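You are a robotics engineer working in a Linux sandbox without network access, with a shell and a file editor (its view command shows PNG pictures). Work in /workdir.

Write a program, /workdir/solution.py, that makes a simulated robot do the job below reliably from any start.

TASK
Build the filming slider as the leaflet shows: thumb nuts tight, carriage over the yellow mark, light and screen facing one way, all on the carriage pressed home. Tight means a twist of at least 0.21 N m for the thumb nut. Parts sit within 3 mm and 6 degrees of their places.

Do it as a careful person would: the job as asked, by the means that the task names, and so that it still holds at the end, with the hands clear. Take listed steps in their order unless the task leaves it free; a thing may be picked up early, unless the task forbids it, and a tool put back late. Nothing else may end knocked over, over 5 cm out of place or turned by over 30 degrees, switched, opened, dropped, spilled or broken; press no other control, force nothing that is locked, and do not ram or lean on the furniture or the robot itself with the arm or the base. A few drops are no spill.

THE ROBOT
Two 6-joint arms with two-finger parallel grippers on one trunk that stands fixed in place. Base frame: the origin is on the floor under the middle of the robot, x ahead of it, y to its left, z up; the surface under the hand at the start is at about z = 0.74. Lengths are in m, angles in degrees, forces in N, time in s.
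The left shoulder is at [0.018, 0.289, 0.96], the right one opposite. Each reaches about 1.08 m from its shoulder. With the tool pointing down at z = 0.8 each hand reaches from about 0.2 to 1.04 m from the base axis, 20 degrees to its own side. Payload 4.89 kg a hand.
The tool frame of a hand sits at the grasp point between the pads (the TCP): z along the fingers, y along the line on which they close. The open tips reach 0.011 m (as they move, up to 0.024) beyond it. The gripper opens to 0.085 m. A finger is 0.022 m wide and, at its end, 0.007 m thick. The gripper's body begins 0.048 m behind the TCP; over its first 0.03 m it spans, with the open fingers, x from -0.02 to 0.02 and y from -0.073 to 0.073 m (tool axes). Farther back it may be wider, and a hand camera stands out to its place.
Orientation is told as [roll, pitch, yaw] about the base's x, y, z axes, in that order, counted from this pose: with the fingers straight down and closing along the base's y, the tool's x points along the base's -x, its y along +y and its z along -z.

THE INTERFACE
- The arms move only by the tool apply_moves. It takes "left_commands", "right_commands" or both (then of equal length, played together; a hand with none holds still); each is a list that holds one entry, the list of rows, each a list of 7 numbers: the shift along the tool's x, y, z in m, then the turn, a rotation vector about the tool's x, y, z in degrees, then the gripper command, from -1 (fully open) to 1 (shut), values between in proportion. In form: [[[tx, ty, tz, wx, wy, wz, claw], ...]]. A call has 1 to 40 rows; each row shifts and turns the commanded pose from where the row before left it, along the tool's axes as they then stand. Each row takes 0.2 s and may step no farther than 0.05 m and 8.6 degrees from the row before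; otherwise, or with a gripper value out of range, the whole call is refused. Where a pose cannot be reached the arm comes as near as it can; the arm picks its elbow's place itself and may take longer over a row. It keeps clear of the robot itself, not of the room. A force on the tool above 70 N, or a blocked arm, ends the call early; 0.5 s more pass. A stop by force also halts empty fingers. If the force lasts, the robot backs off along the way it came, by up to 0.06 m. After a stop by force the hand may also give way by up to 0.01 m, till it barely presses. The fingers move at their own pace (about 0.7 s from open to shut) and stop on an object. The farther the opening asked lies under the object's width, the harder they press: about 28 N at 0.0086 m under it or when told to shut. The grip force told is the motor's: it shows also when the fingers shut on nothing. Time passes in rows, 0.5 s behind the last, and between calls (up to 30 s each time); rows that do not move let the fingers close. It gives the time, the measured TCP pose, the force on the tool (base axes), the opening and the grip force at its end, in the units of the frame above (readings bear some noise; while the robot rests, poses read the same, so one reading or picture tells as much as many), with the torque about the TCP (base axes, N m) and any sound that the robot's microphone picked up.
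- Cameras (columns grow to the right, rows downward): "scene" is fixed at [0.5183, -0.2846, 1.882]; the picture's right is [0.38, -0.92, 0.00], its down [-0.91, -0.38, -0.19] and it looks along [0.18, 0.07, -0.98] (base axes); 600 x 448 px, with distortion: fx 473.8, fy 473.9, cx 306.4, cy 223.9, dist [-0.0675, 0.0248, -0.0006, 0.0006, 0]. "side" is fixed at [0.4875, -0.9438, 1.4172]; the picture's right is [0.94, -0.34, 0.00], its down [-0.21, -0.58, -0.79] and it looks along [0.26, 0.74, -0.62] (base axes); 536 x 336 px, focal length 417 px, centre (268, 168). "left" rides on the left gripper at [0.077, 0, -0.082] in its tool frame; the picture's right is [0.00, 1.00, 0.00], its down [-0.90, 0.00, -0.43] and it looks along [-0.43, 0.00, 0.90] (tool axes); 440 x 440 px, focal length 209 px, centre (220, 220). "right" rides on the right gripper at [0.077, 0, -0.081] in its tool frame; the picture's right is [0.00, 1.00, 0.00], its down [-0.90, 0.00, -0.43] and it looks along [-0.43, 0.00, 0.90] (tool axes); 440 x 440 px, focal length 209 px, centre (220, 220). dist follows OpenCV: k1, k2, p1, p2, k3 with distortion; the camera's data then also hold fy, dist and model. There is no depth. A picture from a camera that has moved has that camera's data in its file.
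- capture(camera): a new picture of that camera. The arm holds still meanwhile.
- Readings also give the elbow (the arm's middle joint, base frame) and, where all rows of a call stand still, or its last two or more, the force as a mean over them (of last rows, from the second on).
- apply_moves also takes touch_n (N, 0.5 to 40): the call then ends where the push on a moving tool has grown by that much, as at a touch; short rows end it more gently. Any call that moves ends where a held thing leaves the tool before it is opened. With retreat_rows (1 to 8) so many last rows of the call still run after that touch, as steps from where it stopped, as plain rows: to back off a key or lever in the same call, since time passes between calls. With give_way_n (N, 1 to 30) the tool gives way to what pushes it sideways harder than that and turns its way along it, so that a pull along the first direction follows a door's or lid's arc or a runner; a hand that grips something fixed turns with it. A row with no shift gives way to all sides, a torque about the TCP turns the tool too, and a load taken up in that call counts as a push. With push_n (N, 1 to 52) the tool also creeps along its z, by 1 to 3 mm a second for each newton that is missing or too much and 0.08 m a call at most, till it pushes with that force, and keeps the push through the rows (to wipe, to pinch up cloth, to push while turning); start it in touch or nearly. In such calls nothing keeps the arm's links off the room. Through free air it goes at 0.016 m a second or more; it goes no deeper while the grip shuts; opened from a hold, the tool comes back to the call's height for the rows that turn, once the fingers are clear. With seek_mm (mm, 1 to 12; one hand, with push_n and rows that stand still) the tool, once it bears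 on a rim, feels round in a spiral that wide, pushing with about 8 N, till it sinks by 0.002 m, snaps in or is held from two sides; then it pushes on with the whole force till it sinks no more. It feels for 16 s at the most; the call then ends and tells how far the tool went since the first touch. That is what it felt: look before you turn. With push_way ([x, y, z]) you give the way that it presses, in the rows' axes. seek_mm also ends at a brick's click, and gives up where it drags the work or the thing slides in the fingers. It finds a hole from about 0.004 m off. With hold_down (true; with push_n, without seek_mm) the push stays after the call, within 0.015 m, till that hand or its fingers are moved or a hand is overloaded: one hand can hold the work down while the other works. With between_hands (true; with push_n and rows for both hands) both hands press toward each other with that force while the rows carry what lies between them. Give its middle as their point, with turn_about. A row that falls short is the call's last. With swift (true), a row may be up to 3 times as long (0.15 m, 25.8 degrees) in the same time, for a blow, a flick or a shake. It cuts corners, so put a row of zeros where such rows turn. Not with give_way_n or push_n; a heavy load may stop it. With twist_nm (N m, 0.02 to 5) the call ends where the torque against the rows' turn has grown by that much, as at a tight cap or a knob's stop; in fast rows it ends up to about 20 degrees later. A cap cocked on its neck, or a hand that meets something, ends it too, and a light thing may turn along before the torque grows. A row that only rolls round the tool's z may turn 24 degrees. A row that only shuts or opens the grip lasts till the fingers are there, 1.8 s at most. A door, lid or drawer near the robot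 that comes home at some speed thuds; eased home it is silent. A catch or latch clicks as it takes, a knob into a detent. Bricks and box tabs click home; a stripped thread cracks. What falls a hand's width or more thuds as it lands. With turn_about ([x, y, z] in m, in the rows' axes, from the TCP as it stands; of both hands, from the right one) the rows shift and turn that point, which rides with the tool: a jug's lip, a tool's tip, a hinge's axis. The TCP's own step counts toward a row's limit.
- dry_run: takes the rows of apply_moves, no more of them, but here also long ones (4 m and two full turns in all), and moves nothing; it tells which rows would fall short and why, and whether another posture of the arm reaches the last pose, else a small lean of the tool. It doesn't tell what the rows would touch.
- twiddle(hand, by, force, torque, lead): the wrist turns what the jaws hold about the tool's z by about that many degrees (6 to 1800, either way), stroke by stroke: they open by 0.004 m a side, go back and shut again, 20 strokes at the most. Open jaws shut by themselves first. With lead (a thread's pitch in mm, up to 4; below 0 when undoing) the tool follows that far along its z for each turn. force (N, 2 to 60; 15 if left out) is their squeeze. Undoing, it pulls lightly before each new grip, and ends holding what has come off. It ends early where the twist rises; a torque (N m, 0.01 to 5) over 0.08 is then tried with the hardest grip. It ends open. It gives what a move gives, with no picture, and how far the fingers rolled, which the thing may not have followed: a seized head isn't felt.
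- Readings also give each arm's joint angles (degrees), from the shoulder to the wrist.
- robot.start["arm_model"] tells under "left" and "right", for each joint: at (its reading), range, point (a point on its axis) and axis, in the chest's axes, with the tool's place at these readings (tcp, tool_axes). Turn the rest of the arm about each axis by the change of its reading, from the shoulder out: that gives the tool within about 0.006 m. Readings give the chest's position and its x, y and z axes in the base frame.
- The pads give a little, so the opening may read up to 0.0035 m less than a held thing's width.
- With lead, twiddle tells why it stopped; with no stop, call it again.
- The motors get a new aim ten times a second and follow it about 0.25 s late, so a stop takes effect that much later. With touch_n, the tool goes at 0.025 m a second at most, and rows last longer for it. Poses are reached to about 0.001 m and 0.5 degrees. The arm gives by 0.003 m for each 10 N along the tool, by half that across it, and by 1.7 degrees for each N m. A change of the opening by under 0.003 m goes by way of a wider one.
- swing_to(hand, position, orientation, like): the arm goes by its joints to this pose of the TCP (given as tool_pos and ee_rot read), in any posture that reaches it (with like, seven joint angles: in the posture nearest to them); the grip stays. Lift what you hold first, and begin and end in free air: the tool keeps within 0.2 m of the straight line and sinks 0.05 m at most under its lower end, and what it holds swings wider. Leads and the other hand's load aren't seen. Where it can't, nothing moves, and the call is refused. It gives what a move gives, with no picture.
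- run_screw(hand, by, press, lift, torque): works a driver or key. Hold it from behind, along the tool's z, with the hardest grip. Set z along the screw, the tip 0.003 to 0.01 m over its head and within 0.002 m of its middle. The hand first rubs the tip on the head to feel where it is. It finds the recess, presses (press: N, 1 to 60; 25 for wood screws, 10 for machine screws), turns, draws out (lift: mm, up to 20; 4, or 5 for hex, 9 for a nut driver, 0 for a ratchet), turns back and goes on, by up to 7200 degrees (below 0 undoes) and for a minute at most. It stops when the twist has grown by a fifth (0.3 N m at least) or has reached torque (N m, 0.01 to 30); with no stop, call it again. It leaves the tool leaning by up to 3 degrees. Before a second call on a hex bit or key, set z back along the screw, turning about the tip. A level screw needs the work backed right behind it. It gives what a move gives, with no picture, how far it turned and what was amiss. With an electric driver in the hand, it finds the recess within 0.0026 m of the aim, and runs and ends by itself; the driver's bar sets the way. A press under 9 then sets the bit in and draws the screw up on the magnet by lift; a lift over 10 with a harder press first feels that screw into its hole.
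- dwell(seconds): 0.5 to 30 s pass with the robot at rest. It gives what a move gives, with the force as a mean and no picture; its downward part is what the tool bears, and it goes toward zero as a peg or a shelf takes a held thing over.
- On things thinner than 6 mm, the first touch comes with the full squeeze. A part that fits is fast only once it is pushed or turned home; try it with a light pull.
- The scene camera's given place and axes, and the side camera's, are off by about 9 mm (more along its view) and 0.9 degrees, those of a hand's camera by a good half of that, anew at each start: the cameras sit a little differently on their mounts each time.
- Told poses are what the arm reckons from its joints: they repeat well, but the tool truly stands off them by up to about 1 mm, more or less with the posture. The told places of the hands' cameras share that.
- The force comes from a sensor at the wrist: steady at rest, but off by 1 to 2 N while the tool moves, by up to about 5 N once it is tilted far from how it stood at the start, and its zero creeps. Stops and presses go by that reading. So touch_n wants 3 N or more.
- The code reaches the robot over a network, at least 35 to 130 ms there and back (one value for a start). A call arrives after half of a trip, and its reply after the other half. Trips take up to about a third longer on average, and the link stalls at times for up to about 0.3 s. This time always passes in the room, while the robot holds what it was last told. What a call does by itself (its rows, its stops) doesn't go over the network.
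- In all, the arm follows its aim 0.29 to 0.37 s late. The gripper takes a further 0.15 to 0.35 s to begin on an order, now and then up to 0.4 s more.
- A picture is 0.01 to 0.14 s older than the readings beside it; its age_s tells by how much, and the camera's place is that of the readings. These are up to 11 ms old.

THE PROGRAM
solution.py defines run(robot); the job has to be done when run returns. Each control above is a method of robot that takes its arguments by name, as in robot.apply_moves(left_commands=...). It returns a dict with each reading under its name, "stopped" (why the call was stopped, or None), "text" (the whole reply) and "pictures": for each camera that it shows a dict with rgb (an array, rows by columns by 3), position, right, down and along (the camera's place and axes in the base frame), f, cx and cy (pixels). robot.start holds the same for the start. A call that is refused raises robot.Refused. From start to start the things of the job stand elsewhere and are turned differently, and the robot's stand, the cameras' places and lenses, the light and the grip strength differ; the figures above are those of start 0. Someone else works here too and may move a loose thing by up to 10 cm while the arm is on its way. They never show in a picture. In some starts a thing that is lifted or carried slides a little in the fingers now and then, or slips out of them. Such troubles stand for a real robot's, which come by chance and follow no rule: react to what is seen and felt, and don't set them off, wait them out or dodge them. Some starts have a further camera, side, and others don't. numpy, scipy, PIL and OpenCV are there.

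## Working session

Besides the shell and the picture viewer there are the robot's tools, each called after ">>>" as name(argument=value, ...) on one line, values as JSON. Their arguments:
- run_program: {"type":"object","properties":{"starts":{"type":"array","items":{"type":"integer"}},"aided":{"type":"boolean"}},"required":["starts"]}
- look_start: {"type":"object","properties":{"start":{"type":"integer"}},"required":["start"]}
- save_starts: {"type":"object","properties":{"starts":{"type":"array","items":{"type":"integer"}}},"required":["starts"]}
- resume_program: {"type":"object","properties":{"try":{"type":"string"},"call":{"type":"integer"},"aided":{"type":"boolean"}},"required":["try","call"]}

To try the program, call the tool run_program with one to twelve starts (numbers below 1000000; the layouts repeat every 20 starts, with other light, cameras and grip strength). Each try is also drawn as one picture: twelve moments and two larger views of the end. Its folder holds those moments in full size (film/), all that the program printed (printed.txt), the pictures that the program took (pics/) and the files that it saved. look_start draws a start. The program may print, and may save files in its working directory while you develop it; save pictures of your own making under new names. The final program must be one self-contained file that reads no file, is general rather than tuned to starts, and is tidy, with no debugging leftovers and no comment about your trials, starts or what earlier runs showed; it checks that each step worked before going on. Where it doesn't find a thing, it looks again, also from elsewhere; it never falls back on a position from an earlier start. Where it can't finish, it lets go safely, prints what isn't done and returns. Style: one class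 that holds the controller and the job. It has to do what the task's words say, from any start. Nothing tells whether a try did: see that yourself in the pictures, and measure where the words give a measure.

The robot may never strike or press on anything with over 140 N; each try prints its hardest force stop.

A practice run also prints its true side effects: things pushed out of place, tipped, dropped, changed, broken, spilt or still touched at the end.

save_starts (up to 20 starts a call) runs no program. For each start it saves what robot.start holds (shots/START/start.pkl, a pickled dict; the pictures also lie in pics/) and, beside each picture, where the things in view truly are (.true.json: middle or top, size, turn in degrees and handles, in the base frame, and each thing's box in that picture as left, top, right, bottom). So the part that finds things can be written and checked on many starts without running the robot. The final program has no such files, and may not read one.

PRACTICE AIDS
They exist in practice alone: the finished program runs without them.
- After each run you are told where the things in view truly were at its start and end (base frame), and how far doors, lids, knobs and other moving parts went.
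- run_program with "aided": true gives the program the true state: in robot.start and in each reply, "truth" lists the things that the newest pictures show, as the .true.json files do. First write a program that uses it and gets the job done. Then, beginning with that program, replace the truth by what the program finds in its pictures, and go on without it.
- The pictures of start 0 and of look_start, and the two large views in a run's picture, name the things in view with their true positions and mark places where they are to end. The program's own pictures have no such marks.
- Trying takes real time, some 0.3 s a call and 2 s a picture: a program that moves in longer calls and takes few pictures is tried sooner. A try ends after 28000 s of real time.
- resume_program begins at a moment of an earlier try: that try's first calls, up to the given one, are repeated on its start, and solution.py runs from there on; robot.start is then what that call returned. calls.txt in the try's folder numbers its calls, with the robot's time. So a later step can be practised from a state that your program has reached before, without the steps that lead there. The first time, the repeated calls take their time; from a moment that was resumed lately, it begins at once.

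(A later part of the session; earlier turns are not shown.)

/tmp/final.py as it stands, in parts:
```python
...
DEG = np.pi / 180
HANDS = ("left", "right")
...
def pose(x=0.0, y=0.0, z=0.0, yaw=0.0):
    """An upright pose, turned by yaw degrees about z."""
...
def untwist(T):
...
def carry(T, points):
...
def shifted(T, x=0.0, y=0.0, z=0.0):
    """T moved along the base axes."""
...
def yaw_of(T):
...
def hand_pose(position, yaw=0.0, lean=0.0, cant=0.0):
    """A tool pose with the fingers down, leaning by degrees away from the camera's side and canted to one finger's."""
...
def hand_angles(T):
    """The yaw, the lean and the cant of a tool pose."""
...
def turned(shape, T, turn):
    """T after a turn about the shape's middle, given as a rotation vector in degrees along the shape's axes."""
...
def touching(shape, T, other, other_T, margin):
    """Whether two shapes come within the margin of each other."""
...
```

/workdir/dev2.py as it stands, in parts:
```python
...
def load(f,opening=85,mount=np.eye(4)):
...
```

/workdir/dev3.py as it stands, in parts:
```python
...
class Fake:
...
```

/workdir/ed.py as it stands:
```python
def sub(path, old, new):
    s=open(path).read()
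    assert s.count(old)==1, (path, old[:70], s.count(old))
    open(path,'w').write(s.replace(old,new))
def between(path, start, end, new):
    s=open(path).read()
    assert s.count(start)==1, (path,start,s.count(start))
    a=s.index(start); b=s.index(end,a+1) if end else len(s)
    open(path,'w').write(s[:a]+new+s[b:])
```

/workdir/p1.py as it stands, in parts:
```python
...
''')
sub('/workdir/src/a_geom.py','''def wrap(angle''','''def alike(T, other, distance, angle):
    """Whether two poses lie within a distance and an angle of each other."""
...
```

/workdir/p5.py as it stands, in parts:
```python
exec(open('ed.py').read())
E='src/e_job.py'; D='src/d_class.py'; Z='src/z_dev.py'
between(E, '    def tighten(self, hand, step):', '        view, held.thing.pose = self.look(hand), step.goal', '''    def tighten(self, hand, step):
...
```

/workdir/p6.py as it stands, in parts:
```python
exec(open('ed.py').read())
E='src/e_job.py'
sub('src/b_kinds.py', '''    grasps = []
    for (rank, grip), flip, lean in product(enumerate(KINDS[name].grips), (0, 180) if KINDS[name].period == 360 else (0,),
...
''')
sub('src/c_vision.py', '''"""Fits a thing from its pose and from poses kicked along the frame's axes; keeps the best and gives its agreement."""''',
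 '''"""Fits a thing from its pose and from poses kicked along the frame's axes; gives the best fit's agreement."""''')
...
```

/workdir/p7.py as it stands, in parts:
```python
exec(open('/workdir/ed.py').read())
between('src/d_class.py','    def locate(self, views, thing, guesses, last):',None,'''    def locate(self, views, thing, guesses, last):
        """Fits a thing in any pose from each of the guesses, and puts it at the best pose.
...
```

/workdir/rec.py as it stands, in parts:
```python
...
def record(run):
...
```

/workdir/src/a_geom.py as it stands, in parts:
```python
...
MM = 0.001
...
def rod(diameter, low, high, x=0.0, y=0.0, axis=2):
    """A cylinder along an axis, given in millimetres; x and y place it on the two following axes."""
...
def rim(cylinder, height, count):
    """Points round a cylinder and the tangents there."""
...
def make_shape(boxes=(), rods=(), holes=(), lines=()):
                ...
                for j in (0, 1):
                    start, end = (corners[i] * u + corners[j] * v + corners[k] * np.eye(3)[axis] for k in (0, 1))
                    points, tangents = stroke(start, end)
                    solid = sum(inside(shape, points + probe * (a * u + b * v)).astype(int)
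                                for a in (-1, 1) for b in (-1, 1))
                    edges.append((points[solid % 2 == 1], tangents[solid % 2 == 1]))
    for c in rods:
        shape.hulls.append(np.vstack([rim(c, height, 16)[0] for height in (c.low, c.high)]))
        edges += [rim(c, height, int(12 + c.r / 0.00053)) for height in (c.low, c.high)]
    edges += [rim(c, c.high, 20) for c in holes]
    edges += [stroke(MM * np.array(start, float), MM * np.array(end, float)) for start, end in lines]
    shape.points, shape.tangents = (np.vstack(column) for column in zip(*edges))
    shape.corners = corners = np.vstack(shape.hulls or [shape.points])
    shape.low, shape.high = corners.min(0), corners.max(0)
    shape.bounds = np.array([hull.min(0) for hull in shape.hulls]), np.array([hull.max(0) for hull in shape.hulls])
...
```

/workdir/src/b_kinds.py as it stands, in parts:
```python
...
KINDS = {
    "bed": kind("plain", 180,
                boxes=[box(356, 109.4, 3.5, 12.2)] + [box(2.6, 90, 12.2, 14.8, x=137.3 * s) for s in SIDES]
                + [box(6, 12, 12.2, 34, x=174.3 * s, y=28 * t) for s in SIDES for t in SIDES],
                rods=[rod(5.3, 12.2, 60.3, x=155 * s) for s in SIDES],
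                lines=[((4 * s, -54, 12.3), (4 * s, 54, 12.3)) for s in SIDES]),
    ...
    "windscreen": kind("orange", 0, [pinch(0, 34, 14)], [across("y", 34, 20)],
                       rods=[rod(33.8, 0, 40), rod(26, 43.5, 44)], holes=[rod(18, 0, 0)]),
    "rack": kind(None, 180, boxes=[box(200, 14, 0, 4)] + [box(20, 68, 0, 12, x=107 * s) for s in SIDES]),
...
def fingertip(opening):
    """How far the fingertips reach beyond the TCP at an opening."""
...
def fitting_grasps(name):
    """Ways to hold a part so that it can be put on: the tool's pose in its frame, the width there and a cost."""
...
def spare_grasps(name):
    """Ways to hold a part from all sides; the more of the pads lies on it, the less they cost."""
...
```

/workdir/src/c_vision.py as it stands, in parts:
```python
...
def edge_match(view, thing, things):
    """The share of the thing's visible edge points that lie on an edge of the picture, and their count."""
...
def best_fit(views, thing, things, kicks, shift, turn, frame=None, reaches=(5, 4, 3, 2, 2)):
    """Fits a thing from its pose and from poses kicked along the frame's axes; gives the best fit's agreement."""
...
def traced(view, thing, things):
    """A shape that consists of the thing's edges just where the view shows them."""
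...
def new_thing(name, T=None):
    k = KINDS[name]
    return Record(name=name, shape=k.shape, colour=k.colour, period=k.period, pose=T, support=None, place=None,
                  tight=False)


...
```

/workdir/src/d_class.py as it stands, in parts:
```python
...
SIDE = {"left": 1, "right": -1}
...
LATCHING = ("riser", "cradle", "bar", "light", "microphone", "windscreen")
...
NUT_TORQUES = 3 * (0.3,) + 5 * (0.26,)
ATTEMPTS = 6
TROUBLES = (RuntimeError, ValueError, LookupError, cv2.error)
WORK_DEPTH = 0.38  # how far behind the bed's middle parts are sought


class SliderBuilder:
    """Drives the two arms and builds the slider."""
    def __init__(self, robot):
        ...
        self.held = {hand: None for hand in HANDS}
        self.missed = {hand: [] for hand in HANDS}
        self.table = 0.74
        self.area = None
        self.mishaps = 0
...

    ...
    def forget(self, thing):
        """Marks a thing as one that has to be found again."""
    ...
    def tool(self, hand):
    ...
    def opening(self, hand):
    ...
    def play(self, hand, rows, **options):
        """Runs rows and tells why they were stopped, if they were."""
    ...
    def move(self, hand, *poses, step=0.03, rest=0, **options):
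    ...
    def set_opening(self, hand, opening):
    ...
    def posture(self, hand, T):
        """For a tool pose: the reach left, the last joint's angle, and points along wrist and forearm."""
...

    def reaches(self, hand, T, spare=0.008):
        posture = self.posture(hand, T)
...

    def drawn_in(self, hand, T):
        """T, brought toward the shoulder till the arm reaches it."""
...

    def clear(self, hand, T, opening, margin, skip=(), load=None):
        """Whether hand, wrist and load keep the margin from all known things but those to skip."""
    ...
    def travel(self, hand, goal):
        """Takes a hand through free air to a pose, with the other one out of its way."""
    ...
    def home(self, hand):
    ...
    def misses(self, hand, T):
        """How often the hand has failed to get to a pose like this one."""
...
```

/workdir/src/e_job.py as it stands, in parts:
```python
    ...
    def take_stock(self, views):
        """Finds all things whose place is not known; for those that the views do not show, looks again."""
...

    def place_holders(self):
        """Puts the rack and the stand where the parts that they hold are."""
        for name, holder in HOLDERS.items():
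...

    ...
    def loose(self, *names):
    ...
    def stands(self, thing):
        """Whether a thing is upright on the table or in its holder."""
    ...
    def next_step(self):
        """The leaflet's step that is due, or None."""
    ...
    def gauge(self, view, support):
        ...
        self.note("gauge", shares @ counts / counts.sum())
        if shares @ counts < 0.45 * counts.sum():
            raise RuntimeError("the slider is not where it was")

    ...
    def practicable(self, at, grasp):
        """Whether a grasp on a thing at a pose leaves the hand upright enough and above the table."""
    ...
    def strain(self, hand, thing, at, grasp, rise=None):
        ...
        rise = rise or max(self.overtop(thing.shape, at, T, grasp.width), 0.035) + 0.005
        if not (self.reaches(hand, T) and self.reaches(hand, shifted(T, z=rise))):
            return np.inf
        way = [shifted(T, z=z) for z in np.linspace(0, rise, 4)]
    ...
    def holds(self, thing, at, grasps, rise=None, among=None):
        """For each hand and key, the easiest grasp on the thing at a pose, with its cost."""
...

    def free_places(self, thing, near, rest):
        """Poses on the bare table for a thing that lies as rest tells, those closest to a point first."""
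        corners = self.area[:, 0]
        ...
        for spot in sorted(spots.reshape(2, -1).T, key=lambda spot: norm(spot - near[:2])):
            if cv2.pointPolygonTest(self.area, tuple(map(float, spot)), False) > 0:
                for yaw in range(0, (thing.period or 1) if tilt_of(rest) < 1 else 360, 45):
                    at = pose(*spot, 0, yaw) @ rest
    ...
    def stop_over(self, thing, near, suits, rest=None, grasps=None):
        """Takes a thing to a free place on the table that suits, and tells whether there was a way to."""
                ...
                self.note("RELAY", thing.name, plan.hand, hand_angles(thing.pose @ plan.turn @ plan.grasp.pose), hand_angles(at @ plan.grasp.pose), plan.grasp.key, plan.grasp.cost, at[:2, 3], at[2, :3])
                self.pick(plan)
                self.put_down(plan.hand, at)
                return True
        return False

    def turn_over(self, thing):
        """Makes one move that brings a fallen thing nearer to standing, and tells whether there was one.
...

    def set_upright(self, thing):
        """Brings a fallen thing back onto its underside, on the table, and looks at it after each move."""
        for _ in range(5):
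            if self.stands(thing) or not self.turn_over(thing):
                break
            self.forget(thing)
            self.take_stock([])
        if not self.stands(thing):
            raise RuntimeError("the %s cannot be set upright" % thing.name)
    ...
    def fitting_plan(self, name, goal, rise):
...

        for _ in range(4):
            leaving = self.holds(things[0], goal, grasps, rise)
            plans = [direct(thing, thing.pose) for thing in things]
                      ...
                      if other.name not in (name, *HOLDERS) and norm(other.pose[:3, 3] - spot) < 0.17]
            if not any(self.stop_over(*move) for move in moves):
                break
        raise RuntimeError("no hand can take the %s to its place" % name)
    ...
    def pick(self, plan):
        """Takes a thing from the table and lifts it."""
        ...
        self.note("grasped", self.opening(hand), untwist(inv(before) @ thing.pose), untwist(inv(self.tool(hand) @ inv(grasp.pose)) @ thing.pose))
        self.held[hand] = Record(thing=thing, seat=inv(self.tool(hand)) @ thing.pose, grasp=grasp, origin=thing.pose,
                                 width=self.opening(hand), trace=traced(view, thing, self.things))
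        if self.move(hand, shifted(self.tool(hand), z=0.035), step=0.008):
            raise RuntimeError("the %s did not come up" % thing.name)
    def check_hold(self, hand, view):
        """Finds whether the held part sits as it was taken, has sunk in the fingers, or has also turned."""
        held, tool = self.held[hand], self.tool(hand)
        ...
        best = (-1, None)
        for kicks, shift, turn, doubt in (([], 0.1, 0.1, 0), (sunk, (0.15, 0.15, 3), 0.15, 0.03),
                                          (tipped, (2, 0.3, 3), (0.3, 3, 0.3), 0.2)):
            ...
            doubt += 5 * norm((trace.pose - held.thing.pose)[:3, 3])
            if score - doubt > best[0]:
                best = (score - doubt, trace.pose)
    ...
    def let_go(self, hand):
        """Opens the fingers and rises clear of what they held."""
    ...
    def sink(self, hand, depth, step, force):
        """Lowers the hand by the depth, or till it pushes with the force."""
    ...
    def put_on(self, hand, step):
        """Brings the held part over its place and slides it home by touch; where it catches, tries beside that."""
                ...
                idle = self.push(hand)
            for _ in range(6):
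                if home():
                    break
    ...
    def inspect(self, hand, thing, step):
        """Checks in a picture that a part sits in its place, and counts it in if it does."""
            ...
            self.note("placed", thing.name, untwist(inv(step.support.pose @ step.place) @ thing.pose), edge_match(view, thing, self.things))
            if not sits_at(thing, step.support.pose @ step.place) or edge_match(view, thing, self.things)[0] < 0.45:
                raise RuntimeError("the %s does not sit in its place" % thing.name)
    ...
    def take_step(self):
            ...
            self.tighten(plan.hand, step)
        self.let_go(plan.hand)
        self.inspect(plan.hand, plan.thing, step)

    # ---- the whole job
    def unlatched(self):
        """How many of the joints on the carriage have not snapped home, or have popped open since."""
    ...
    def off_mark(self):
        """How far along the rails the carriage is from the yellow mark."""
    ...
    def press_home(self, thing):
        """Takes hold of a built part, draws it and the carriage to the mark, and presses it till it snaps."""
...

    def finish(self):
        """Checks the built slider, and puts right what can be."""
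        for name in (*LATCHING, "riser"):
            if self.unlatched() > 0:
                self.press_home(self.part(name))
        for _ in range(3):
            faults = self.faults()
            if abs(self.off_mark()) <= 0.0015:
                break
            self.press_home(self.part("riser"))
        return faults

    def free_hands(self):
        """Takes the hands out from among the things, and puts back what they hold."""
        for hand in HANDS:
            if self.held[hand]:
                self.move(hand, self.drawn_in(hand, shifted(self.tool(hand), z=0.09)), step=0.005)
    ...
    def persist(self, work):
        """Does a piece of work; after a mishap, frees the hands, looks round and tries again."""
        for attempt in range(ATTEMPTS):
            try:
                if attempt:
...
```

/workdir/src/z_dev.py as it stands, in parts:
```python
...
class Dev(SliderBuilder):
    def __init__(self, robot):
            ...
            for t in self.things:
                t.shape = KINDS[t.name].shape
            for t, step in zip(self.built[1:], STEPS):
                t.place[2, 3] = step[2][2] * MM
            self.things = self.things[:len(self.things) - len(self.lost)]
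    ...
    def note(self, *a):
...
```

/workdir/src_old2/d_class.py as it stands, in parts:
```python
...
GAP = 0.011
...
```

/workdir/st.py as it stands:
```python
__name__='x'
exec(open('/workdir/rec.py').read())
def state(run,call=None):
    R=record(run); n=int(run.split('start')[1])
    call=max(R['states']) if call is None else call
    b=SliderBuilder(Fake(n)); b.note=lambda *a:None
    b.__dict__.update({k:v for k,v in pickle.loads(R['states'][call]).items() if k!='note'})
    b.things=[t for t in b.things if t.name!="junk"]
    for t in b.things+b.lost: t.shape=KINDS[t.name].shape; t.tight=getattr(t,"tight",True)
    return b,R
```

View /workdir/v/r.png

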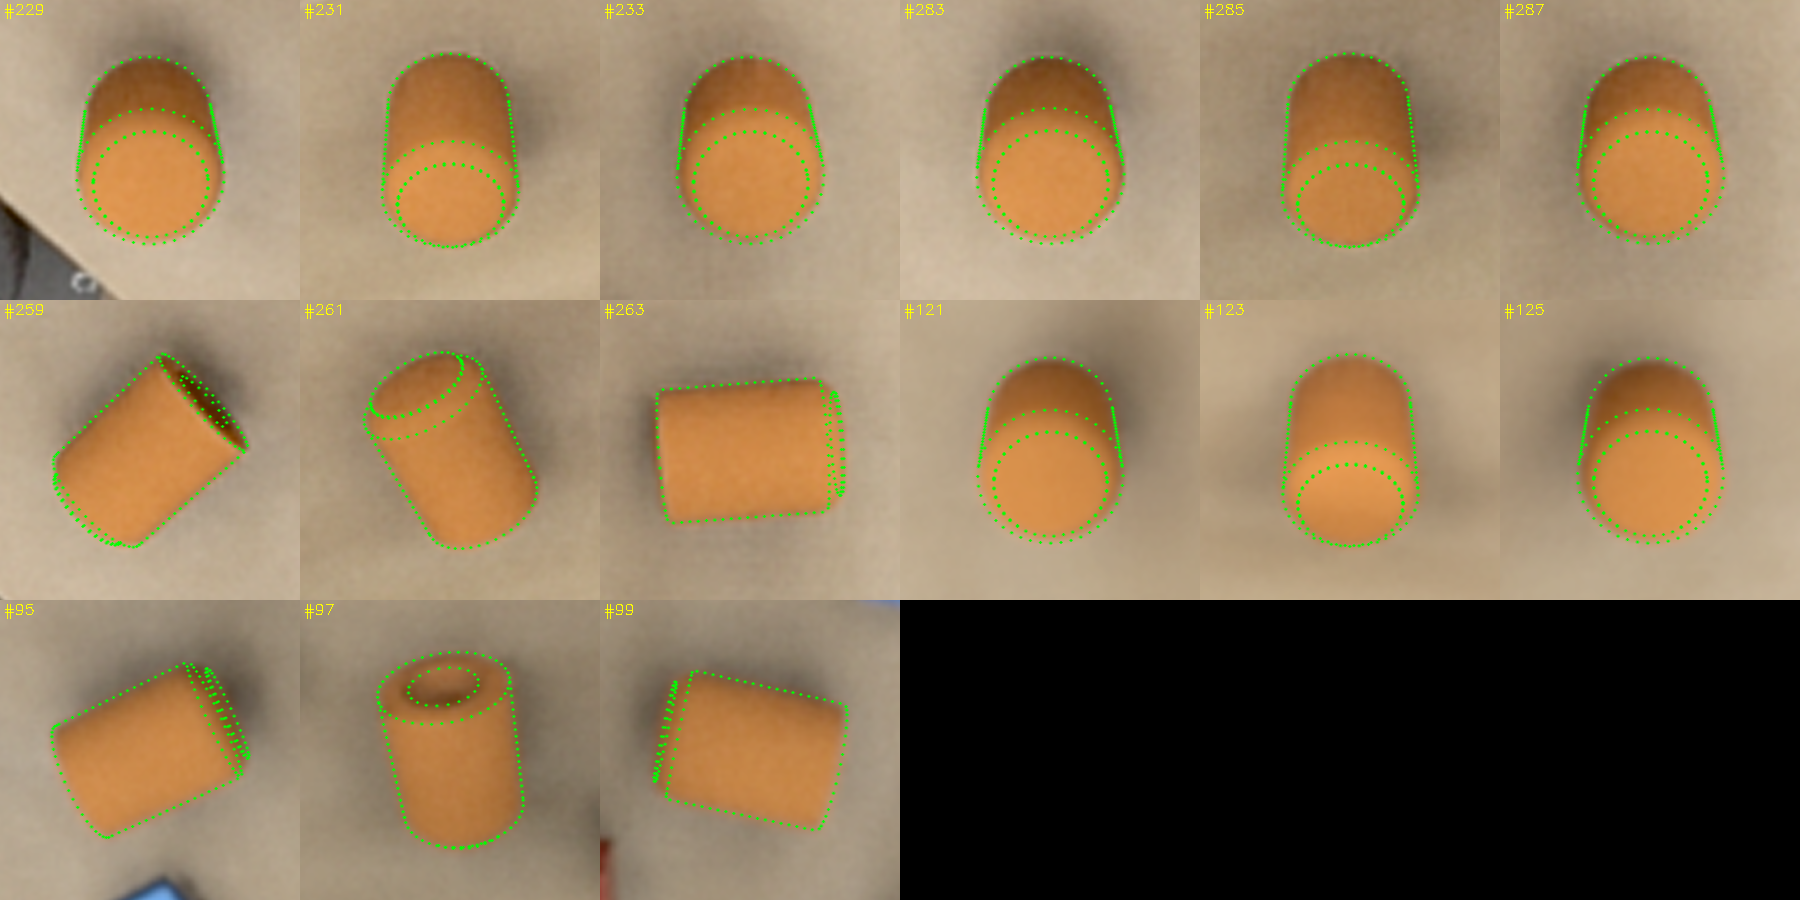

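```bash
cd /workdir && cat > p8.py <<'EOF'
exec(open('/workdir/ed.py').read())
sub('src/a_geom.py','''        edges += [rim(c, height, int(12 + c.r / 0.00053)) for height in (c.low, c.high)]
''','''        edges += [rim(c, height, int(12 + c.r / 0.00053)) for height in (c.low, c.high)[c.high - c.low < MM:]]
''')
sub('src/b_kinds.py','rods=[rod(33.8, 0, 40), rod(26, 43.5, 44)], holes=[rod(18, 0, 0)]','rods=[rod(33.8, 0, 38.5), rod(26, 43.5, 44)], holes=[rod(19, 0, 0)]')
EOF
python3 p8.py
(python3 tloc.py 021 022 > /tmp/a.txt 2>&1 &) ; python3 tloc.py 023 024 027 n=4; sleep 5; cat /tmp/a.txt
```

```text
   023_start0 nut 234 old 0.72 0.91 [ 0. -0.  1.] 2.148e- new 0.71 0.90 [-0. -0.  1.] 0.0 d0.0 lead 0.47 14s
   023_start10 carriage 269 old 0.71 0.85 [ 0. -0.  1.] 6.917e- new 0.71 0.85 [ 0. -0.  1.] 0.0 d0.0 lead 0.49 15s
   023_start13 riser 329 old 0.67 0.84 [-0.  0.  1.] -5.836e new 0.67 0.84 [-0.  0.  1.] -0.0 d0.1 lead 0.40 14s
   024_start22 nut 225 old 0.75 0.95 [-0.  0.  1.] -8.094e new 0.74 0.94 [-0. -0.  1.] -0.0 d0.1 lead 0.44 13s
   024_start34 rail 141 old 0.74 0.97 [0. 0. 1.] 0.004 new 0.74 0.97 [-0. -0.  1.] 4.0 d0.0  14s
   027_start41 saddle 79 old 0.66 0.90 [0. 0. 1.] -1.05e- new 0.66 0.90 [0. 0. 1.] -0.0 d0.0 lead 0.14 14s
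   027_start43 saddle 53 old 0.68 0.91 [0. 0. 1.] 2.366e- new 0.68 0.91 [0. 0. 1.] 0.0 d0.0 lead 0.12 14s
   027_start43 cradle 385 old 0.27 0.66 [ 0. -0.  1.] 0.07345 new 0.09 0.30 [0.   0.01 1.  ] 72.5 d0.9 lead 0.05 17s
   027_start44 saddle 85 old 0.52 0.83 [-1. -0. -0.] -5.658e new 0.52 0.83 [-1. -0. -0.] -0.0 d0.0  13s
   027_start44 saddle 109 old 0.40 0.80 [ 0.  1. -0.] -7.503e new 0.40 0.81 [ 0.  1. -0.] -0.0 d0.0  13s
   027_start44 saddle 133 old 0.60 0.83 [0. 0. 1.] -7.865e new 0.60 0.84 [0. 0. 1.] -0.0 d0.1 lead 0.12 13s
   027_start44 clamp 285 old 0.77 0.91 [-0. -0.  1.] -4.509e new 0.77 0.91 [-0.  0.  1.] -0.0 d0.0 lead 0.29 13s
!! 027_start45 windscreen 229 old 0.60 0.77 [ 0. -0. -1.] -0.0046 new 0.58 0.75 [-0. -0.  1.] 0.0 d4.7 lead 0.22 13s
   027_start45 nut 235 old 0.69 0.92 [-0.  0.  1.] 1.037e- new 0.70 0.92 [0. 0. 1.] 0.0 d0.1 lead 0.45 13s
   027_start45 windscreen 259 old 0.57 0.74 [-1. -0. -0.] -5.995e new 0.57 0.74 [ 1. -0. -0.] 0.0 d0.2  13s
!! 027_start45 windscreen 283 old 0.61 0.79 [ 0.  0. -1.] -0.0046 new 0.59 0.76 [-0.  0.  1.] 0.0 d4.7 lead 0.24 13s
   027_start48 rail 140 old 0.57 0.75 [0. 0. 1.] 0.004 new 0.57 0.75 [-0. -0.  1.] 4.0 d0.0  14s
   027_start49 rail 117 old 0.57 0.84 [0. 0. 1.] 9.813e- new 0.58 0.85 [ 0. -0.  1.] 0.0 d0.1  14s
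   027_start49 carriage 124 old 0.73 0.87 [ 0. -0.  1.] -2.056e new 0.73 0.87 [ 0. -0.  1.] -0.0 d0.0 lead 0.56 13s
   027_start49 carriage 172 old 0.73 0.86 [ 0. -0.  1.] -5.269e new 0.73 0.86 [ 0. -0.  1.] -0.0 d0.1 lead 0.56 14s
   027_start49 carriage 194 old 0.72 0.86 [0. 0. 1.] -7.572e new 0.72 0.86 [0. 0. 1.] -0.0 d0.0 lead 0.50 14s
   027_start51 clamp 161 old 0.76 0.91 [ 0. -0.  1.] 3.281e- new 0.76 0.91 [-0.  0.  1.] 0.0 d0.0 lead 0.25 14s
   027_start51 carriage 313 old 0.68 0.80 [0. 0. 1.] -1.789e new 0.68 0.80 [0. 0. 1.] -0.0 d0.0 lead 0.51 13s
   027_start55 saddle 83 old 0.63 0.88 [-0. -0.  1.] -3.486e new 0.63 0.88 [-0. -0.  1.] -0.0 d0.0 lead 0.12 12s
   027_start56 clamp 179 old 0.73 0.87 [ 0. -0.  1.] 2.816e- new 0.73 0.87 [-0.  0.  1.] 0.0 d0.1 lead 0.23 13s
!! 027_start56 nut 268 old 0.59 0.78 [ 0.01 -0.    1.  ] -0.004 new 0.62 0.83 [-0.  0. -1.] -0.0 d3.9 lead 0.12 12s
   027_start56 nut 292 old 0.68 0.86 [-0.  0. -1.] -1.321e new 0.68 0.86 [ 0. -0. -1.] -0.0 d0.1 lead 0.19 13s
   021_start1 clamp 59 old 0.65 0.86 [-0.79 -0.    0.62] 0.00020 new 0.66 0.86 [-0.79 -0.    0.62] 0.2 d0.0 lead 0.31 14s
   021_start1 phone 128 old 0.66 0.77 [ 0. -1. -0.] -5.5e-1 new 0.63 0.74 [ 0. -1.  0.] -0.0 d1.1  14s
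   021_start1 carriage 243 old 0.49 0.78 [ 0.01 -0.    1.  ] 0.01319 new 0.49 0.79 [-0.01 -0.    1.  ] 13.2 d0.1 lead 0.36 15s
!! 021_start1 windscreen 297 old 0.51 0.67 [-0.2   0.97  0.14] -0.0005 new 0.52 0.70 [ 0. -1. -0.] 0.0 d2.3  14s
   021_start1 nut 351 old 0.37 0.60 [-0. -1.  0.] 1.659e- new 0.49 0.76 [ 1.  0. -0.] 0.0 d0.2  13s
   021_start4 rail 62 old 0.46 0.69 [ 0. -0.  1.] 2.797e- new 0.46 0.69 [ 0. -0.  1.] 0.0 d0.0  15s
   021_start4 windscreen 95 old 0.51 0.73 [-1. -0.  0.] 2.565e- new 0.51 0.72 [-1.  0.  0.] 0.0 d2.4  13s
   021_start4 nut 167 old 0.61 0.81 [0. 0. 1.] 1.275e- new 0.74 0.93 [ 0. -0.  1.] 0.0 d0.0 lead 0.46 13s
   021_start4 microphone 201 old 0.56 0.73 [-0.  1. -0.] 1.528e- new 0.56 0.73 [ 1.  0. -0.] 0.0 d0.1  13s
   021_start4 clamp 255 old 0.61 0.83 [ 1.  0. -0.] 1.606e- new 0.61 0.83 [ 1.  0. -0.] 0.0 d0.0  14s
   021_start4 clamp 324 old 0.72 0.86 [-0.  0.  1.] 1.938e- new 0.72 0.86 [ 0. -0.  1.] 0.0 d0.1 lead 0.25 13s
   021_start5 microphone 60 old 0.47 0.76 [ 1. -0.  0.] -1.307e new 0.47 0.76 [ 0. -1.  0.] -0.0 d0.0  13s
   021_start5 microphone 93 old 0.46 0.75 [-0.  1.  0.] -1.711e new 0.46 0.75 [ 0. -1.  0.] -0.0 d0.0  13s
   021_start5 phone 155 old 0.43 0.79 [-0.    0.01  1.  ] 0.01263 new 0.43 0.79 [-0.    0.01  1.  ] 12.7 d0.0 lead 0.02 14s
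   021_start5 saddle 209 old 0.68 0.90 [-0. -0. -1.] -2.117e new 0.68 0.90 [ 0.  0. -1.] -0.0 d0.1 lead 0.22 14s
   021_start5 microphone 215 old 0.39 0.72 [ 0. -0.  1.] 1.493e- new 0.39 0.72 [0. 0. 1.] 0.0 d0.0 lead 0.33 13s
   021_start5 light 297 old 0.41 0.75 [ 0.24 -0.97  0.01] -0.0013 new 0.40 0.74 [ 0.24 -0.97  0.01] -1.3 d0.0  14s
   021_start5 bar 388 old 0.71 0.94 [-0.    0.01  1.  ] 0.0123 new 0.71 0.95 [-0.    0.02  1.  ] 12.2 d0.0 lead 0.41 14s
   021_start6 microphone 67 old 0.45 0.84 [ 0.06 -1.    0.  ] 0.01325 new 0.45 0.84 [-1.    0.05  0.  ] 13.3 d0.0  12s
   021_start6 windscreen 121 old 0.68 0.91 [ 0. -0.  1.] 1.666e- new 0.54 0.73 [-0. -0.  1.] 0.0 d2.5 lead 0.19 13s
   021_start6 phone 157 old 0.65 0.79 [-0.01 -0.95 -0.31] -0.0011 new 0.76 0.90 [ 0.01 -0.94 -0.35] -2.7 d2.1 lead 0.02 14s
   021_start6 light 233 old 0.30 0.76 [-0.07 -0.95  0.31] 1.338e- new 0.30 0.75 [-0.08 -0.95  0.3 ] -0.2 d0.3 lead 0.09 13s
   021_start6 light 269 old 0.28 0.71 [-0.08 -0.95  0.29] 5.899e- new 0.26 0.67 [-0.08 -0.96  0.27] -0.1 d0.9 lead 0.09 13s
!! 021_start6 nut 347 old 0.60 0.79 [ 0.01 -0.03 -1.  ] -0.0051 new 0.67 0.85 [-0.  0. -1.] -0.0 d4.7 lead 0.18 13s
   022_start10 saddle 59 old 0.69 0.85 [-0.15  0.   -0.99] 0.01301 new 0.69 0.85 [-0.15  0.   -0.99] 13.0 d0.0 lead 0.21 13s
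   022_start10 saddle 83 old 0.49 0.84 [0. 1. 0.] 1.722e- new 0.49 0.84 [-0. -1.  0.] 0.0 d0.0  13s
   022_start10 saddle 107 old 0.59 0.81 [-0.  0.  1.] 4.755e- new 0.59 0.81 [ 0. -0.  1.] 0.0 d0.1 lead 0.13 14s
```

```bash
cd /workdir && cat t24.py; grep -v '^   ' runs/027_start56*/log.txt | grep -E "CHECKPOINT|RELAY|MISHAP|STEP" | tail -24; grep -E "^   #(30[0-9]|29[0-9]) " runs/027_start56*/log.txt | cut -c1-170
```

```text
exec(open('st.py').read()); exec(open('t20.py').read().split("\n",1)[1])
for run in sys.argv[1:]:
    R=record(run); b,R=state(run,min(R['states'])); dry(b,run)
CHECKPOINT 161
STEP clamp right (-39.19 -2.476e-13 -2e-14) 7.152
CHECKPOINT 214
STEP clamp right (41.7 -2.614e-13 -1.671e-13) 7.876
CHECKPOINT 238
STEP nut left (-1.328e-15 -8.344e-14 1.372e-13) 5.871
MISHAP the nut slipped out of the fingers 
CHECKPOINT 250
RELAY nut left (-18.6 0.4377 -0.5078) (-20 7.017e-15 0) (0 0 0 3) 5.94 (0.4121 0.2112) (0 0 1)
RELAY nut right (58.07 30 4.73e-14) (180 -60 7.017e-15) (0 0 210 -1.5) 12.38 (0.4038 0.2112) (-1 0 6.123e-17)
MISHAP the right arm did not get there: it fell short 
CHECKPOINT 308
RELAY nut right (58.07 30 5.976e-14) (180 -60 7.017e-15) (0 0 210 -1.5) 12.38 (0.4038 0.2112) (-1 0 6.123e-17)
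MISHAP the right arm did not get there: it fell short 
CHECKPOINT 344
RELAY nut right (58.07 30 6.018e-14) (180 -60 7.017e-15) (0 0 210 -1.5) 12.38 (0.4038 0.2112) (-1 0 6.123e-17)
MISHAP the right arm did not get there: it fell short 
CHECKPOINT 380
RELAY nut right (58.07 30 5.827e-14) (180 -60 7.017e-15) (0 0 210 -1.5) 12.38 (0.4038 0.2112) (-1 0 6.123e-17)
MISHAP the right arm did not get there: it fell short 
CHECKPOINT 416
RELAY nut right (67.05 30 -1.479e-13) (180 -60 7.017e-15) (0 0 210 -1.5) 12.38 (0.4038 0.2112) (-1 0 6.123e-17)
MISHAP the right arm did not get there: it fell short 
CHECKPOINT 452
   #290 584.4 apply l 5  (0.4112 0.2114 0.8351) F (0 0.2 -0.6) T (0 0 -0.03) w 0.0847 0 
   #291 588.1 apply l 15  (0.4128 0.2226 0.9024) F (0.5 -0.1 -0.4) T (0.06 0.07 0.01) w 0.0847 0.2 
   #292 look left 
   #293 592.6 apply l 18  (0.3643 0.2003 0.894) F (-0.2 -0.2 -0.4) T (0.06 -0.06 0.01) w 0.0847 0.1 
   #294 look left 
   #295 597.0 apply l 18  (0.4176 0.2013 0.9017) F (-0.1 -0.5 -0.4) T (0.08 0.03 0.02) w 0.0847 0 
   #296 look left 
   #297 617.4 apply l 23  (0.42 0.6599 1.04) F (0.2 0 -0.2) T (0.03 0.03 0.01) w 0.0847 0 
   #298 624.2 apply r 30  (0.4061 0.2001 0.851) F (1.1 -0.5 -0.5) T (0.09 0.1 0.1) w 0.0851 0 
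   #299 look right 
   #300 626.4 apply r 6  (0.4053 0.2005 0.7919) F (0.8 -0.5 -0.9) T (0.12 0.03 0.09) w 0.0381 0 
   #301 look right 
   #302 627.5 apply r 1  (0.4063 0.2005 0.7867) F (0.7 -0.5 -0.7) T (0.11 0.04 0.07) w 0.0381 0.1 
   #303 629.1 apply r 4 {'touch_n': 7} (0.4052 0.2016 0.7668) F (1 -0.3 -0.6) T (0.07 0.08 0.07) w 0.0381 0 
   #304 630.0 apply r 1  (0.4063 0.2018 0.7668) F (0.7 -0.5 -0.5) T (0.09 0.03 0.07) w 0.0381 0.1 
   #305 631.7 apply r 2  (0.4067 0.2017 0.7667) F (0.4 -0.6 -0.8) T (0.1 -0.01 0.05) w 0.0279 34.1 
   #306 look right 
   #307 633.5 apply r 5  (0.4061 0.201 0.8022) F (0.6 -0.6 -1.2) T (0.13 0.02 0.07) w 0.0279 33.4 
   #308 637.5 apply r 23  (0.398 0.2074 0.8139) F (-0.4 -1.7 -1.6) T (0.16 -0.12 0.11) w 0.0279 34 
   #309 638.7 apply l 2  (0.4199 0.6599 1.04) F (-0.4 -0.2 -0.3) T (0.07 -0.05 0) w 0.0847 0 
```

```bash
cd /workdir && cat > tl.py <<'EOF'
__name__='x'
exec(open('/workdir/st.py').read())
rows=[]
for d in sorted(glob.glob('/workdir/runs/02[1-7]*')):
    run=os.path.basename(d)
    try: R=pickle.load(open(d+'/record.pkl','rb'))
    except Exception: continue
    b=SliderBuilder(Fake(int(run.split('start')[1])))
    for r in R['views']:
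        p=b.posture(r['hand'],r['tool']); L=p.links[:6]; k=L[:,0].argmin()
        rows.append((L[k,0],L[k,1]*SIDE[r['hand']],L[k,2],run,r['n'],r['hand']))
rows.sort()
print(len(rows))
for r in rows[:25]: print('%.3f %.3f %.3f'%r[:3],r[3:])
b=SliderBuilder(Fake(56))
for T in (hand_pose([0.4038,0.2112,0.76],180,-60),hand_pose([0.398,0.2074,0.81],180,-60)):
    print(np.round(b.posture('right',T).links,3))
print(np.round(b.posture('right',b.home('right')).links[:6],3))
EOF
python3 tl.py; grep -A1 -E "^   #308 " runs/027_start56*/log.txt | cut -c1-400; cat /tmp/a.txt | tail -8; cat t20.py
```

```text
4378
0.132 0.502 1.102 ('021_start6', 228, 'right')
0.149 0.478 1.101 ('021_start6', 301, 'left')
0.151 0.478 1.103 ('021_start6', 265, 'left')
0.155 0.474 1.103 ('021_start6', 62, 'left')
0.155 0.465 1.102 ('023_start14', 597, 'left')
0.157 0.465 1.102 ('023_start14', 679, 'left')
0.157 0.464 1.101 ('023_start14', 639, 'left')
0.157 0.466 1.102 ('023_start14', 715, 'left')
0.158 0.465 1.103 ('023_start14', 561, 'left')
0.162 0.459 1.101 ('022_start14', 427, 'left')
0.166 0.224 1.106 ('027_start56', 270, 'left')
0.166 0.576 1.104 ('021_start5', 293, 'right')
0.193 0.588 1.144 ('021_start6', 230, 'right')
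0.209 0.584 1.143 ('021_start6', 226, 'right')
0.212 0.220 1.105 ('027_start56', 294, 'left')
0.218 0.668 1.145 ('021_start5', 295, 'right')
0.225 0.119 0.892 ('027_start45', 577, 'left')
0.225 0.120 0.890 ('027_start45', 347, 'left')
0.225 0.119 0.892 ('027_start45', 855, 'left')
0.225 0.119 0.890 ('027_start45', 411, 'left')
0.225 0.120 0.892 ('027_start45', 689, 'left')
0.225 0.122 0.891 ('027_start45', 903, 'left')
0.226 0.122 0.892 ('027_start45', 251, 'left')
0.226 0.122 0.892 ('027_start45', 529, 'left')
0.226 0.119 0.894 ('027_start45', 625, 'left')
[[ 0.19  0.21  0.88]
 [ 0.18  0.17  0.85]
 [ 0.16  0.14  0.82]
 [ 0.16  0.14  0.82]
 [ 0.22  0.11  0.82]
 [ 0.28  0.08  0.82]
 [ 0.28  0.08  0.82]
 [ 0.27  0.05  0.88]
 [ 0.26  0.03  0.94]
 [ 0.25 -0.    1.  ]
 [ 0.23 -0.03  1.05]
 [ 0.22 -0.06  1.11]
 [ 0.21 -0.08  1.17]]
[[ 0.19  0.21  0.93]
 [ 0.17  0.17  0.9 ]
 [ 0.15  0.13  0.87]
 [ 0.15  0.13  0.87]
 [ 0.22  0.1   0.87]
 [ 0.28  0.08  0.87]
 [ 0.28  0.08  0.87]
 [ 0.27  0.05  0.93]
 [ 0.25  0.02  0.99]
 [ 0.24 -0.01  1.04]
 [ 0.22 -0.04  1.1 ]
 [ 0.21 -0.07  1.16]
 [ 0.2  -0.11  1.21]]
[[ 0.42 -0.66  1.28]
 [ 0.39 -0.62  1.28]
 [ 0.36 -0.58  1.28]
 [ 0.36 -0.58  1.28]
 [ 0.3  -0.62  1.28]
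 [ 0.25 -0.66  1.28]]
   #308 637.5 apply r 23  (0.398 0.2074 0.8139) F (-0.4 -1.7 -1.6) T (0.16 -0.12 0.11) w 0.0279 34 
MISHAP the right arm did not get there: it fell short 
!! 021_start6 nut 347 old 0.60 0.79 [ 0.01 -0.03 -1.  ] -0.0051 new 0.67 0.85 [-0.  0. -1.] -0.0 d4.7 lead 0.18 13s
   022_start10 saddle 59 old 0.69 0.85 [-0.15  0.   -0.99] 0.01301 new 0.69 0.85 [-0.15  0.   -0.99] 13.0 d0.0 lead 0.21 13s
   022_start10 saddle 83 old 0.49 0.84 [0. 1. 0.] 1.722e- new 0.49 0.84 [-0. -1.  0.] 0.0 d0.0  13s
   022_start10 saddle 107 old 0.59 0.81 [-0.  0.  1.] 4.755e- new 0.59 0.81 [ 0. -0.  1.] 0.0 d0.1 lead 0.13 14s
   022_start14 rail 132 old 0.66 0.88 [-0. -0.  1.] 0.004 new 0.66 0.88 [-0. -0.  1.] 4.0 d0.0  15s
   022_start14 nut 431 old 0.53 0.83 [-0.01 -0.02  1.  ] 0.05349 new 0.52 0.82 [-0.02 -0.02  1.  ] 53.4 d0.1 lead 0.31 14s
   022_start14 nut 455 old 0.66 0.88 [0. 0. 1.] 2.576e- new 0.66 0.88 [0. 0. 1.] 0.0 d0.0 lead 0.40 13s
   022_start7 nut 282 old 0.73 0.92 [ 0. -0.  1.] 4.874e- new 0.73 0.92 [-0. -0.  1.] 0.0 d0.1 lead 0.45 13s
exec(open('dev3.py').read())
np.set_printoptions(suppress=True,precision=2,linewidth=150)
def fromtruth(n,back=0.24):
    b=SliderBuilder(Fake(n)); b.note=lambda *a:None
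    tr=truth(n); b.lost=[]
    for x in tr:
        name=NAMES.get(x['name'])
        if not name: continue
        t=b.bed if name=='bed' else new_thing(name)
        yaw=x['yaw'] if name!='bed' else wrap(x['yaw']+90,180)-90
        t.pose=pose(*x['centre'][:2],0.74+HOLDER_HEIGHT*(name in HOLDERS),yaw); b.things.append(t)
    rails=b.loose('rail'); ph=b.loose('phone')
    b.area = cv2.convexHull(np.float32([thing.pose[:2, 3] for thing in b.things if thing.name in KIT]))
    if len(rails)==2: b.things.append(new_thing("rack", pose(*(rails[0].pose + rails[1].pose)[:2, 3] / 2, 0.74,yaw_of(rails[0].pose))))
    if ph: b.things.append(new_thing("stand", pose(*ph[0].pose[:2, 3], 0.74, yaw_of(ph[0].pose))))
    l=new_thing('leaflet',b.bed.pose@pose(0.08,back)@LEAFLET_SLOPE); b.things+=[l,new_thing('prop',b.bed.pose@pose(0.08,back))]
    return b
def dry(b,n):
    out=[]; hold={}
    b.pick=lambda p: hold.update(t=p.thing,g=p.grasp,hand=p.hand)
    def pd(hand,at):
        out.append('[relay %s %s lean %.0f key %s to %s %.0f]'%(hold['t'].name,hand[0],hand_angles(hold['g'].pose)[1],hold['g'].key,at[:2,3],yaw_of(at))); hold['t'].pose=at
    b.put_down=pd; t0=time.time()
    for name, under, at, travel in STEPS:
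        support=b.part(under)
        place, travel = pose(*MM * np.array(at)), travel * MM
        if not b.loose(name) or support is None: continue
        try:
            if name=='cradle': b.make_room()
            p=b.fitting_plan(name,support.pose@place,travel+0.02); t=p.thing
            if p.cost>14: out.append('%s:%s%.0f(%.0f)'%(name,p.hand[0],hand_angles(p.grasp.pose)[1],p.cost))
        except RuntimeError: t=b.loose(name)[0]; out.append(name+':NONE')
        t.support,t.place=support,place; b.built.append(t); b.restack()
    print(n,b.bed.pose[:2,3],'%.0fs'%(time.time()-t0),' '.join(out),flush=True)
if __name__=='__main__':
  for n in map(int,sys.argv[1:]): dry(fromtruth(n),n)
```

```bash
cd /workdir && cat > p9.py <<'EOF'
exec(open('/workdir/ed.py').read())
D,E='src/d_class.py','src/e_job.py'
sub(D,'ATTEMPTS = 6\n','ATTEMPTS = 8\n')
sub(D,'''WORK_DEPTH = 0.38  # how far behind the bed's middle parts are sought
''','''WORK_DEPTH = 0.38  # how far behind the bed's middle parts are sought
TRUNK_ROOM = 0.25  # how far the wrists keep from the robot's own axis
DRAG_OPENING = 0.009
''')
between(D,'    def reaches(self, hand, T, spare=0.008):','    def drawn_in(','''    def reaches(self, hand, T):
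        posture = self.posture(hand, T)
        return posture.spare > 0.008 and posture.roll < 155 and norm(posture.links[:6, :2], axis=1).min() > TRUNK_ROOM

''')
sub(E,'''        if not (self.reaches(hand, T) and self.reaches(hand, shifted(T, z=rise))):
''','''        if not (self.reaches(hand, T) and self.reaches(hand, shifted(T, z=rise))) or self.misses(hand, T) > 1:
''')
sub(E,'''    def set_upright(self, thing):
        """Brings a fallen thing back onto its underside, on the table, and looks at it after each move."""
        for _ in range(5):
            if self.stands(thing) or not self.turn_over(thing):
                break
            self.forget(thing)
            self.take_stock([])
''','''    def drag_plan(self, thing):
        """A hand, its pose with the fingertips on top of a thing, and the shift that leaves most room round that."""
        points = carry(thing.pose, np.vstack([thing.shape.points, thing.shape.probes]))
        length = thing.pose[:3, np.argmax((thing.shape.high - thing.shape.low) * norm(thing.pose[:2, :3], axis=0))]
        yaw = np.arctan2(length[1], length[0]) / DEG
        grasps = [grasp for grasp in spare_grasps(thing.name) if self.practicable(thing.pose, grasp)]

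        def room(hand, shift):
            return sum(self.clear(hand, shifted(thing.pose @ grasp.pose, *shift), grasp.width + GAP, margin, [thing])
                       for grasp in grasps[::len(grasps) // 16 + 1] for margin in (0.001, 0.003, 0.006))

        def open_way(hand, T, shift):
            way = np.linspace(0, shift, 2 + int(norm(shift) / 0.01))
            return (all(self.reaches(hand, at) and self.clear(hand, at, DRAG_OPENING, 0.001, [thing])
                        for step in way for at in (shifted(T, *step), shifted(T, *step + (0, 0, 0.05))))
                    and not any(touching(thing.shape, shifted(thing.pose, *step), other.shape, other.pose, -0.0005)
                                for step in way[1:] for other in self.things if other is not thing))

        middle = carry(thing.pose, thing.shape.middle)
        shifts = [carry(pose(yaw=yaw + turn), (far * MM, 0, 0))
                  for far in (15, 20, 24, 30, 40, 60, 80) for turn in range(0, 360, 30)]
        shifts = [shift for shift in shifts if self.on_table(middle + shift)]
        for hand, along, flip in product(HANDS[::1 if middle[1] > 0 else -1], (0, -0.5, 0.5), (0, 180)):
            spot = middle + along * thing.shape.radius * length
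            spot[2] = points[norm((points - spot)[:, :2], axis=1) < 0.022, 2].max(initial=self.table)
            T = hand_pose(spot, yaw + flip) @ pose(z=-fingertip(DRAG_OPENING))
            shift = max(filter(partial(open_way, hand, T), shifts), key=partial(room, hand), default=None)
            if shift is not None and room(hand, shift) > room(hand, np.zeros(3)):
                return hand, T, shift
        return None

    def drag_clear(self, thing):
        """Draws a hemmed-in thing over the table into the open, and tells whether there was a way to."""
        plan = self.drag_plan(thing)
        if plan:
            hand, T, shift = plan
            self.note("DRAG", thing.name, hand, T[:3, 3], hand_angles(T), shift)
            self.set_opening(hand, DRAG_OPENING)
            self.travel(hand, shifted(T, z=0.05))
            self.move(hand, shifted(T, z=0.008), step=0.008, rest=2)
            self.sink(hand, 0.016, 0.001, 3.5)
            self.play(hand, self.rows(hand, [shifted(self.tool(hand), *shift)], 0.002), push_n=5)
            self.move(hand, shifted(self.tool(hand), z=0.01), step=0.002)
            self.move(hand, self.drawn_in(hand, shifted(self.tool(hand), z=0.08)), step=0.01)
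            thing.pose = shifted(thing.pose, *shift)
            self.missed = {hand: [] for hand in HANDS}
            self.find_again(thing)
        return bool(plan)

    def set_upright(self, thing):
        """Brings a fallen thing back onto its underside, on the table, and looks at it after each move."""
        for _ in range(5):
            if self.stands(thing):
                break
            if self.turn_over(thing):
                self.find_again(thing)
            elif not self.drag_clear(thing):
                break
''')
sub(E,'''    def place_holders(self):
''','''    def find_again(self, thing):
        self.forget(thing)
        self.take_stock([])

    def place_holders(self):
''')
sub(E,'''    def free_places(self, thing, near, rest):
''','''    def on_table(self, spot):
        """Whether a point is within the part of the table on which the kit was laid out."""
        return cv2.pointPolygonTest(self.area, tuple(map(float, spot[:2])), False) > 0

    def free_places(self, thing, near, rest):
''')
sub(E,'''            if cv2.pointPolygonTest(self.area, tuple(map(float, spot)), False) > 0:
''','''            if self.on_table(spot):
''')
sub(E,'''        for _ in range(4):
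            leaving =''','''        for _ in range(6):
            leaving =''')
sub(E,'''            if not any(self.stop_over(*move) for move in moves):
''','''            if not (any(self.stop_over(*move) for move in moves) or leaving and any(map(self.drag_clear, things))):
''')
# seat check
sub(E,'''        self.held[hand] = Record(thing=thing, seat=inv(self.tool(hand)) @ thing.pose, grasp=grasp, origin=thing.pose,
                                 width=self.opening(hand), trace=traced(view, thing, self.things))
''','''        seat = inv(self.tool(hand)) @ thing.pose
        self.held[hand] = Record(thing=thing, seat=seat, first_seat=seat, grasp=grasp, origin=thing.pose,
                                 width=self.opening(hand), trace=traced(view, thing, self.things))
''')
sub(E,'''        """Finds whether the held part sits as it was taken, has sunk in the fingers, or has also turned."""''',
'''        """Finds whether the held part sits as last seen or as it was taken, has sunk in the fingers, or has turned."""''')
between(E,'        for kicks, shift, turn, doubt in (([], 0.1, 0.1, 0),','            if score - doubt > best[0]:','''        for seat, kicks, shift, turn, doubt in ((held.seat, [], 0.1, 0.1, 0), (held.first_seat, [], 0.1, 0.1, 0.015),
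                                                (held.seat, sunk, (0.15, 0.15, 3), 0.15, 0.03),
                                                (held.seat, tipped, (2, 0.3, 3), (0.3, 3, 0.3), 0.2)):
            trace = Record(shape=held.trace, pose=tool @ seat)
            score = best_fit([view], trace, others, kicks, shift, turn, pads, (3, 3, 2, 2))
            self.note("hold", score, untwist(inv(pads) @ trace.pose @ inv(held.seat) @ inv(tool) @ pads))
            doubt += 5 * norm((trace.pose - tool @ seat)[:3, 3])
''')
# thresholds
sub(E,'if shares @ counts < 0.45 * counts.sum():','if shares @ counts < 0.4 * counts.sum():')
sub(E,'edge_match(view, thing, self.things)[0] < 0.45:','edge_match(view, thing, self.things)[0] < 0.3:')
# finish
sub('src/c_vision.py','                  tight=False)','                  tight=False, popped=False)')
sub(E,'''        self.pick(plan)
        self.put_on(plan.hand, step)
''','''        self.pick(plan)
        heard = len(self.sounds)
        self.put_on(plan.hand, step)
''')
sub(E,'''        self.let_go(plan.hand)
        self.inspect(''','''        self.let_go(plan.hand)
        plan.thing.popped = "pop" in self.sounds[heard:]
        self.inspect(''')
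between(E,'    def finish(self):','    def free_hands(self):','''    def finish(self):
        """Checks the built slider, and puts right what can be."""
        riser, *upper = map(self.part, LATCHING)
        for _ in range(3):
            for thing in (riser, *sorted(upper, key=lambda thing: not thing.popped), riser):
                if self.unlatched() > 0:
                    self.press_home(thing)
            faults = self.faults()
            if abs(self.off_mark()) > 0.0015:
                self.press_home(riser)
                faults = self.faults()
            if not faults:
                break
        return faults

''')
sub(E,'''        for attempt in range(ATTEMPTS):
''','''        self.missed = {hand: [] for hand in HANDS}
        for attempt in range(ATTEMPTS):
''')
sub('src/z_dev.py','''                t.shape = KINDS[t.name].shape
''','''                t.shape = KINDS[t.name].shape
                t.popped = getattr(t, "popped", False)
''')
sub('st.py','t.tight=getattr(t,"tight",True)','t.tight=getattr(t,"tight",True); t.popped=getattr(t,"popped",False)')
EOF
python3 p9.py && grep -n "reaches(" src/*.py | grep -v "def \|reaches=" | cut -c1-170; grep -v '^   ' runs/027_start49*/log.txt | grep -E "CHECKPOINT|RELAY|MISHAP|STEP" | tail -22
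cat > t30.py <<'EOF'
exec(open('st.py').read())
b,R=state('027_start49',153)
b.note=lambda *a: print(*a)
print([t.name for t in b.lost], b.held)
for t in b.loose('rail'):
    t0=time.time(); p=b.drag_plan(t); print(t.pose[:3,3], yaw_of(t.pose), p and (p[0],p[1][:3,3],hand_angles(p[1]),p[2]*1000), time.time()-t0)
    if p:
        t.pose=shifted(t.pose,*p[2]); s=b.next_step()
        print(len(b.holds(t,t.pose,fitting_grasps('rail'))))
EOF
python3 t30.py
```

```text
src/d_class.py:269:                if self.reaches(hand, T) and self.clear(hand, T, FULL_OPENING, 0.022) and self.misses(hand, T) < 2:
src/e_job.py:201:        if not (self.reaches(hand, T) and self.reaches(hand, shifted(T, z=rise))) or self.misses(hand, T) > 1:
src/e_job.py:298:            return (all(self.reaches(hand, at) and self.clear(hand, at, DRAG_OPENING, 0.001, [thing])
src/e_job.py:662:            return all(self.reaches(hand, T) and self.clear(hand, T, grasp.width + 0.016, 0.001, [thing]) for T in way)
CHECKPOINT 30
STEP saddle right (28.43 1.429e-13 3.522e-13) 6.763
CHECKPOINT 57
STEP saddle left (80.4 -4.719e-12 -2.162e-12) 7.327
CHECKPOINT 85
STEP rail right (88.45 -2.641e-12 -1.432e-15) 8.315
MISHAP the rail slipped out of the fingers 
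CHECKPOINT 99
STEP rail right (88.39 -1.156e-11 -2.959e-15) 8.329
CHECKPOINT 153
MISHAP no hand can take the rail to its place 
CHECKPOINT 153
MISHAP no hand can take the rail to its place 
CHECKPOINT 176
MISHAP no hand can take the rail to its place 
CHECKPOINT 198
MISHAP no hand can take the rail to its place 
CHECKPOINT 220
MISHAP no hand can take the rail to its place 
CHECKPOINT 242
MISHAP no hand can take the rail to its place 
CHECKPOINT 264
[] {'left': None, 'right': None}
[ 0.65 -0.03  0.74] -89.53678930555074 ('right', array([ 0.65, -0.03,  0.78]), array([-89.54,   0.  ,   0.  ]), array([-20.  ,  -0.16,   0.  ])) 2.316735029220581
14
```

```bash
cd /workdir && STOP=5 sh mk.sh 027_start49 153 && sed -n 148,158p runs/027_start49*/calls.txt | cut -c1-150
```

```text
148 374.4 s apply_moves
149 375.8 s apply_moves
150 377.2 s apply_moves
151 378.6 s apply_moves
152 380.3 s apply_moves
153 380.4 s capture
154 382.8 s apply_moves
155 383.9 s apply_moves
156 390.0 s apply_moves
157 394.1 s apply_moves
158 394.2 s capture
```

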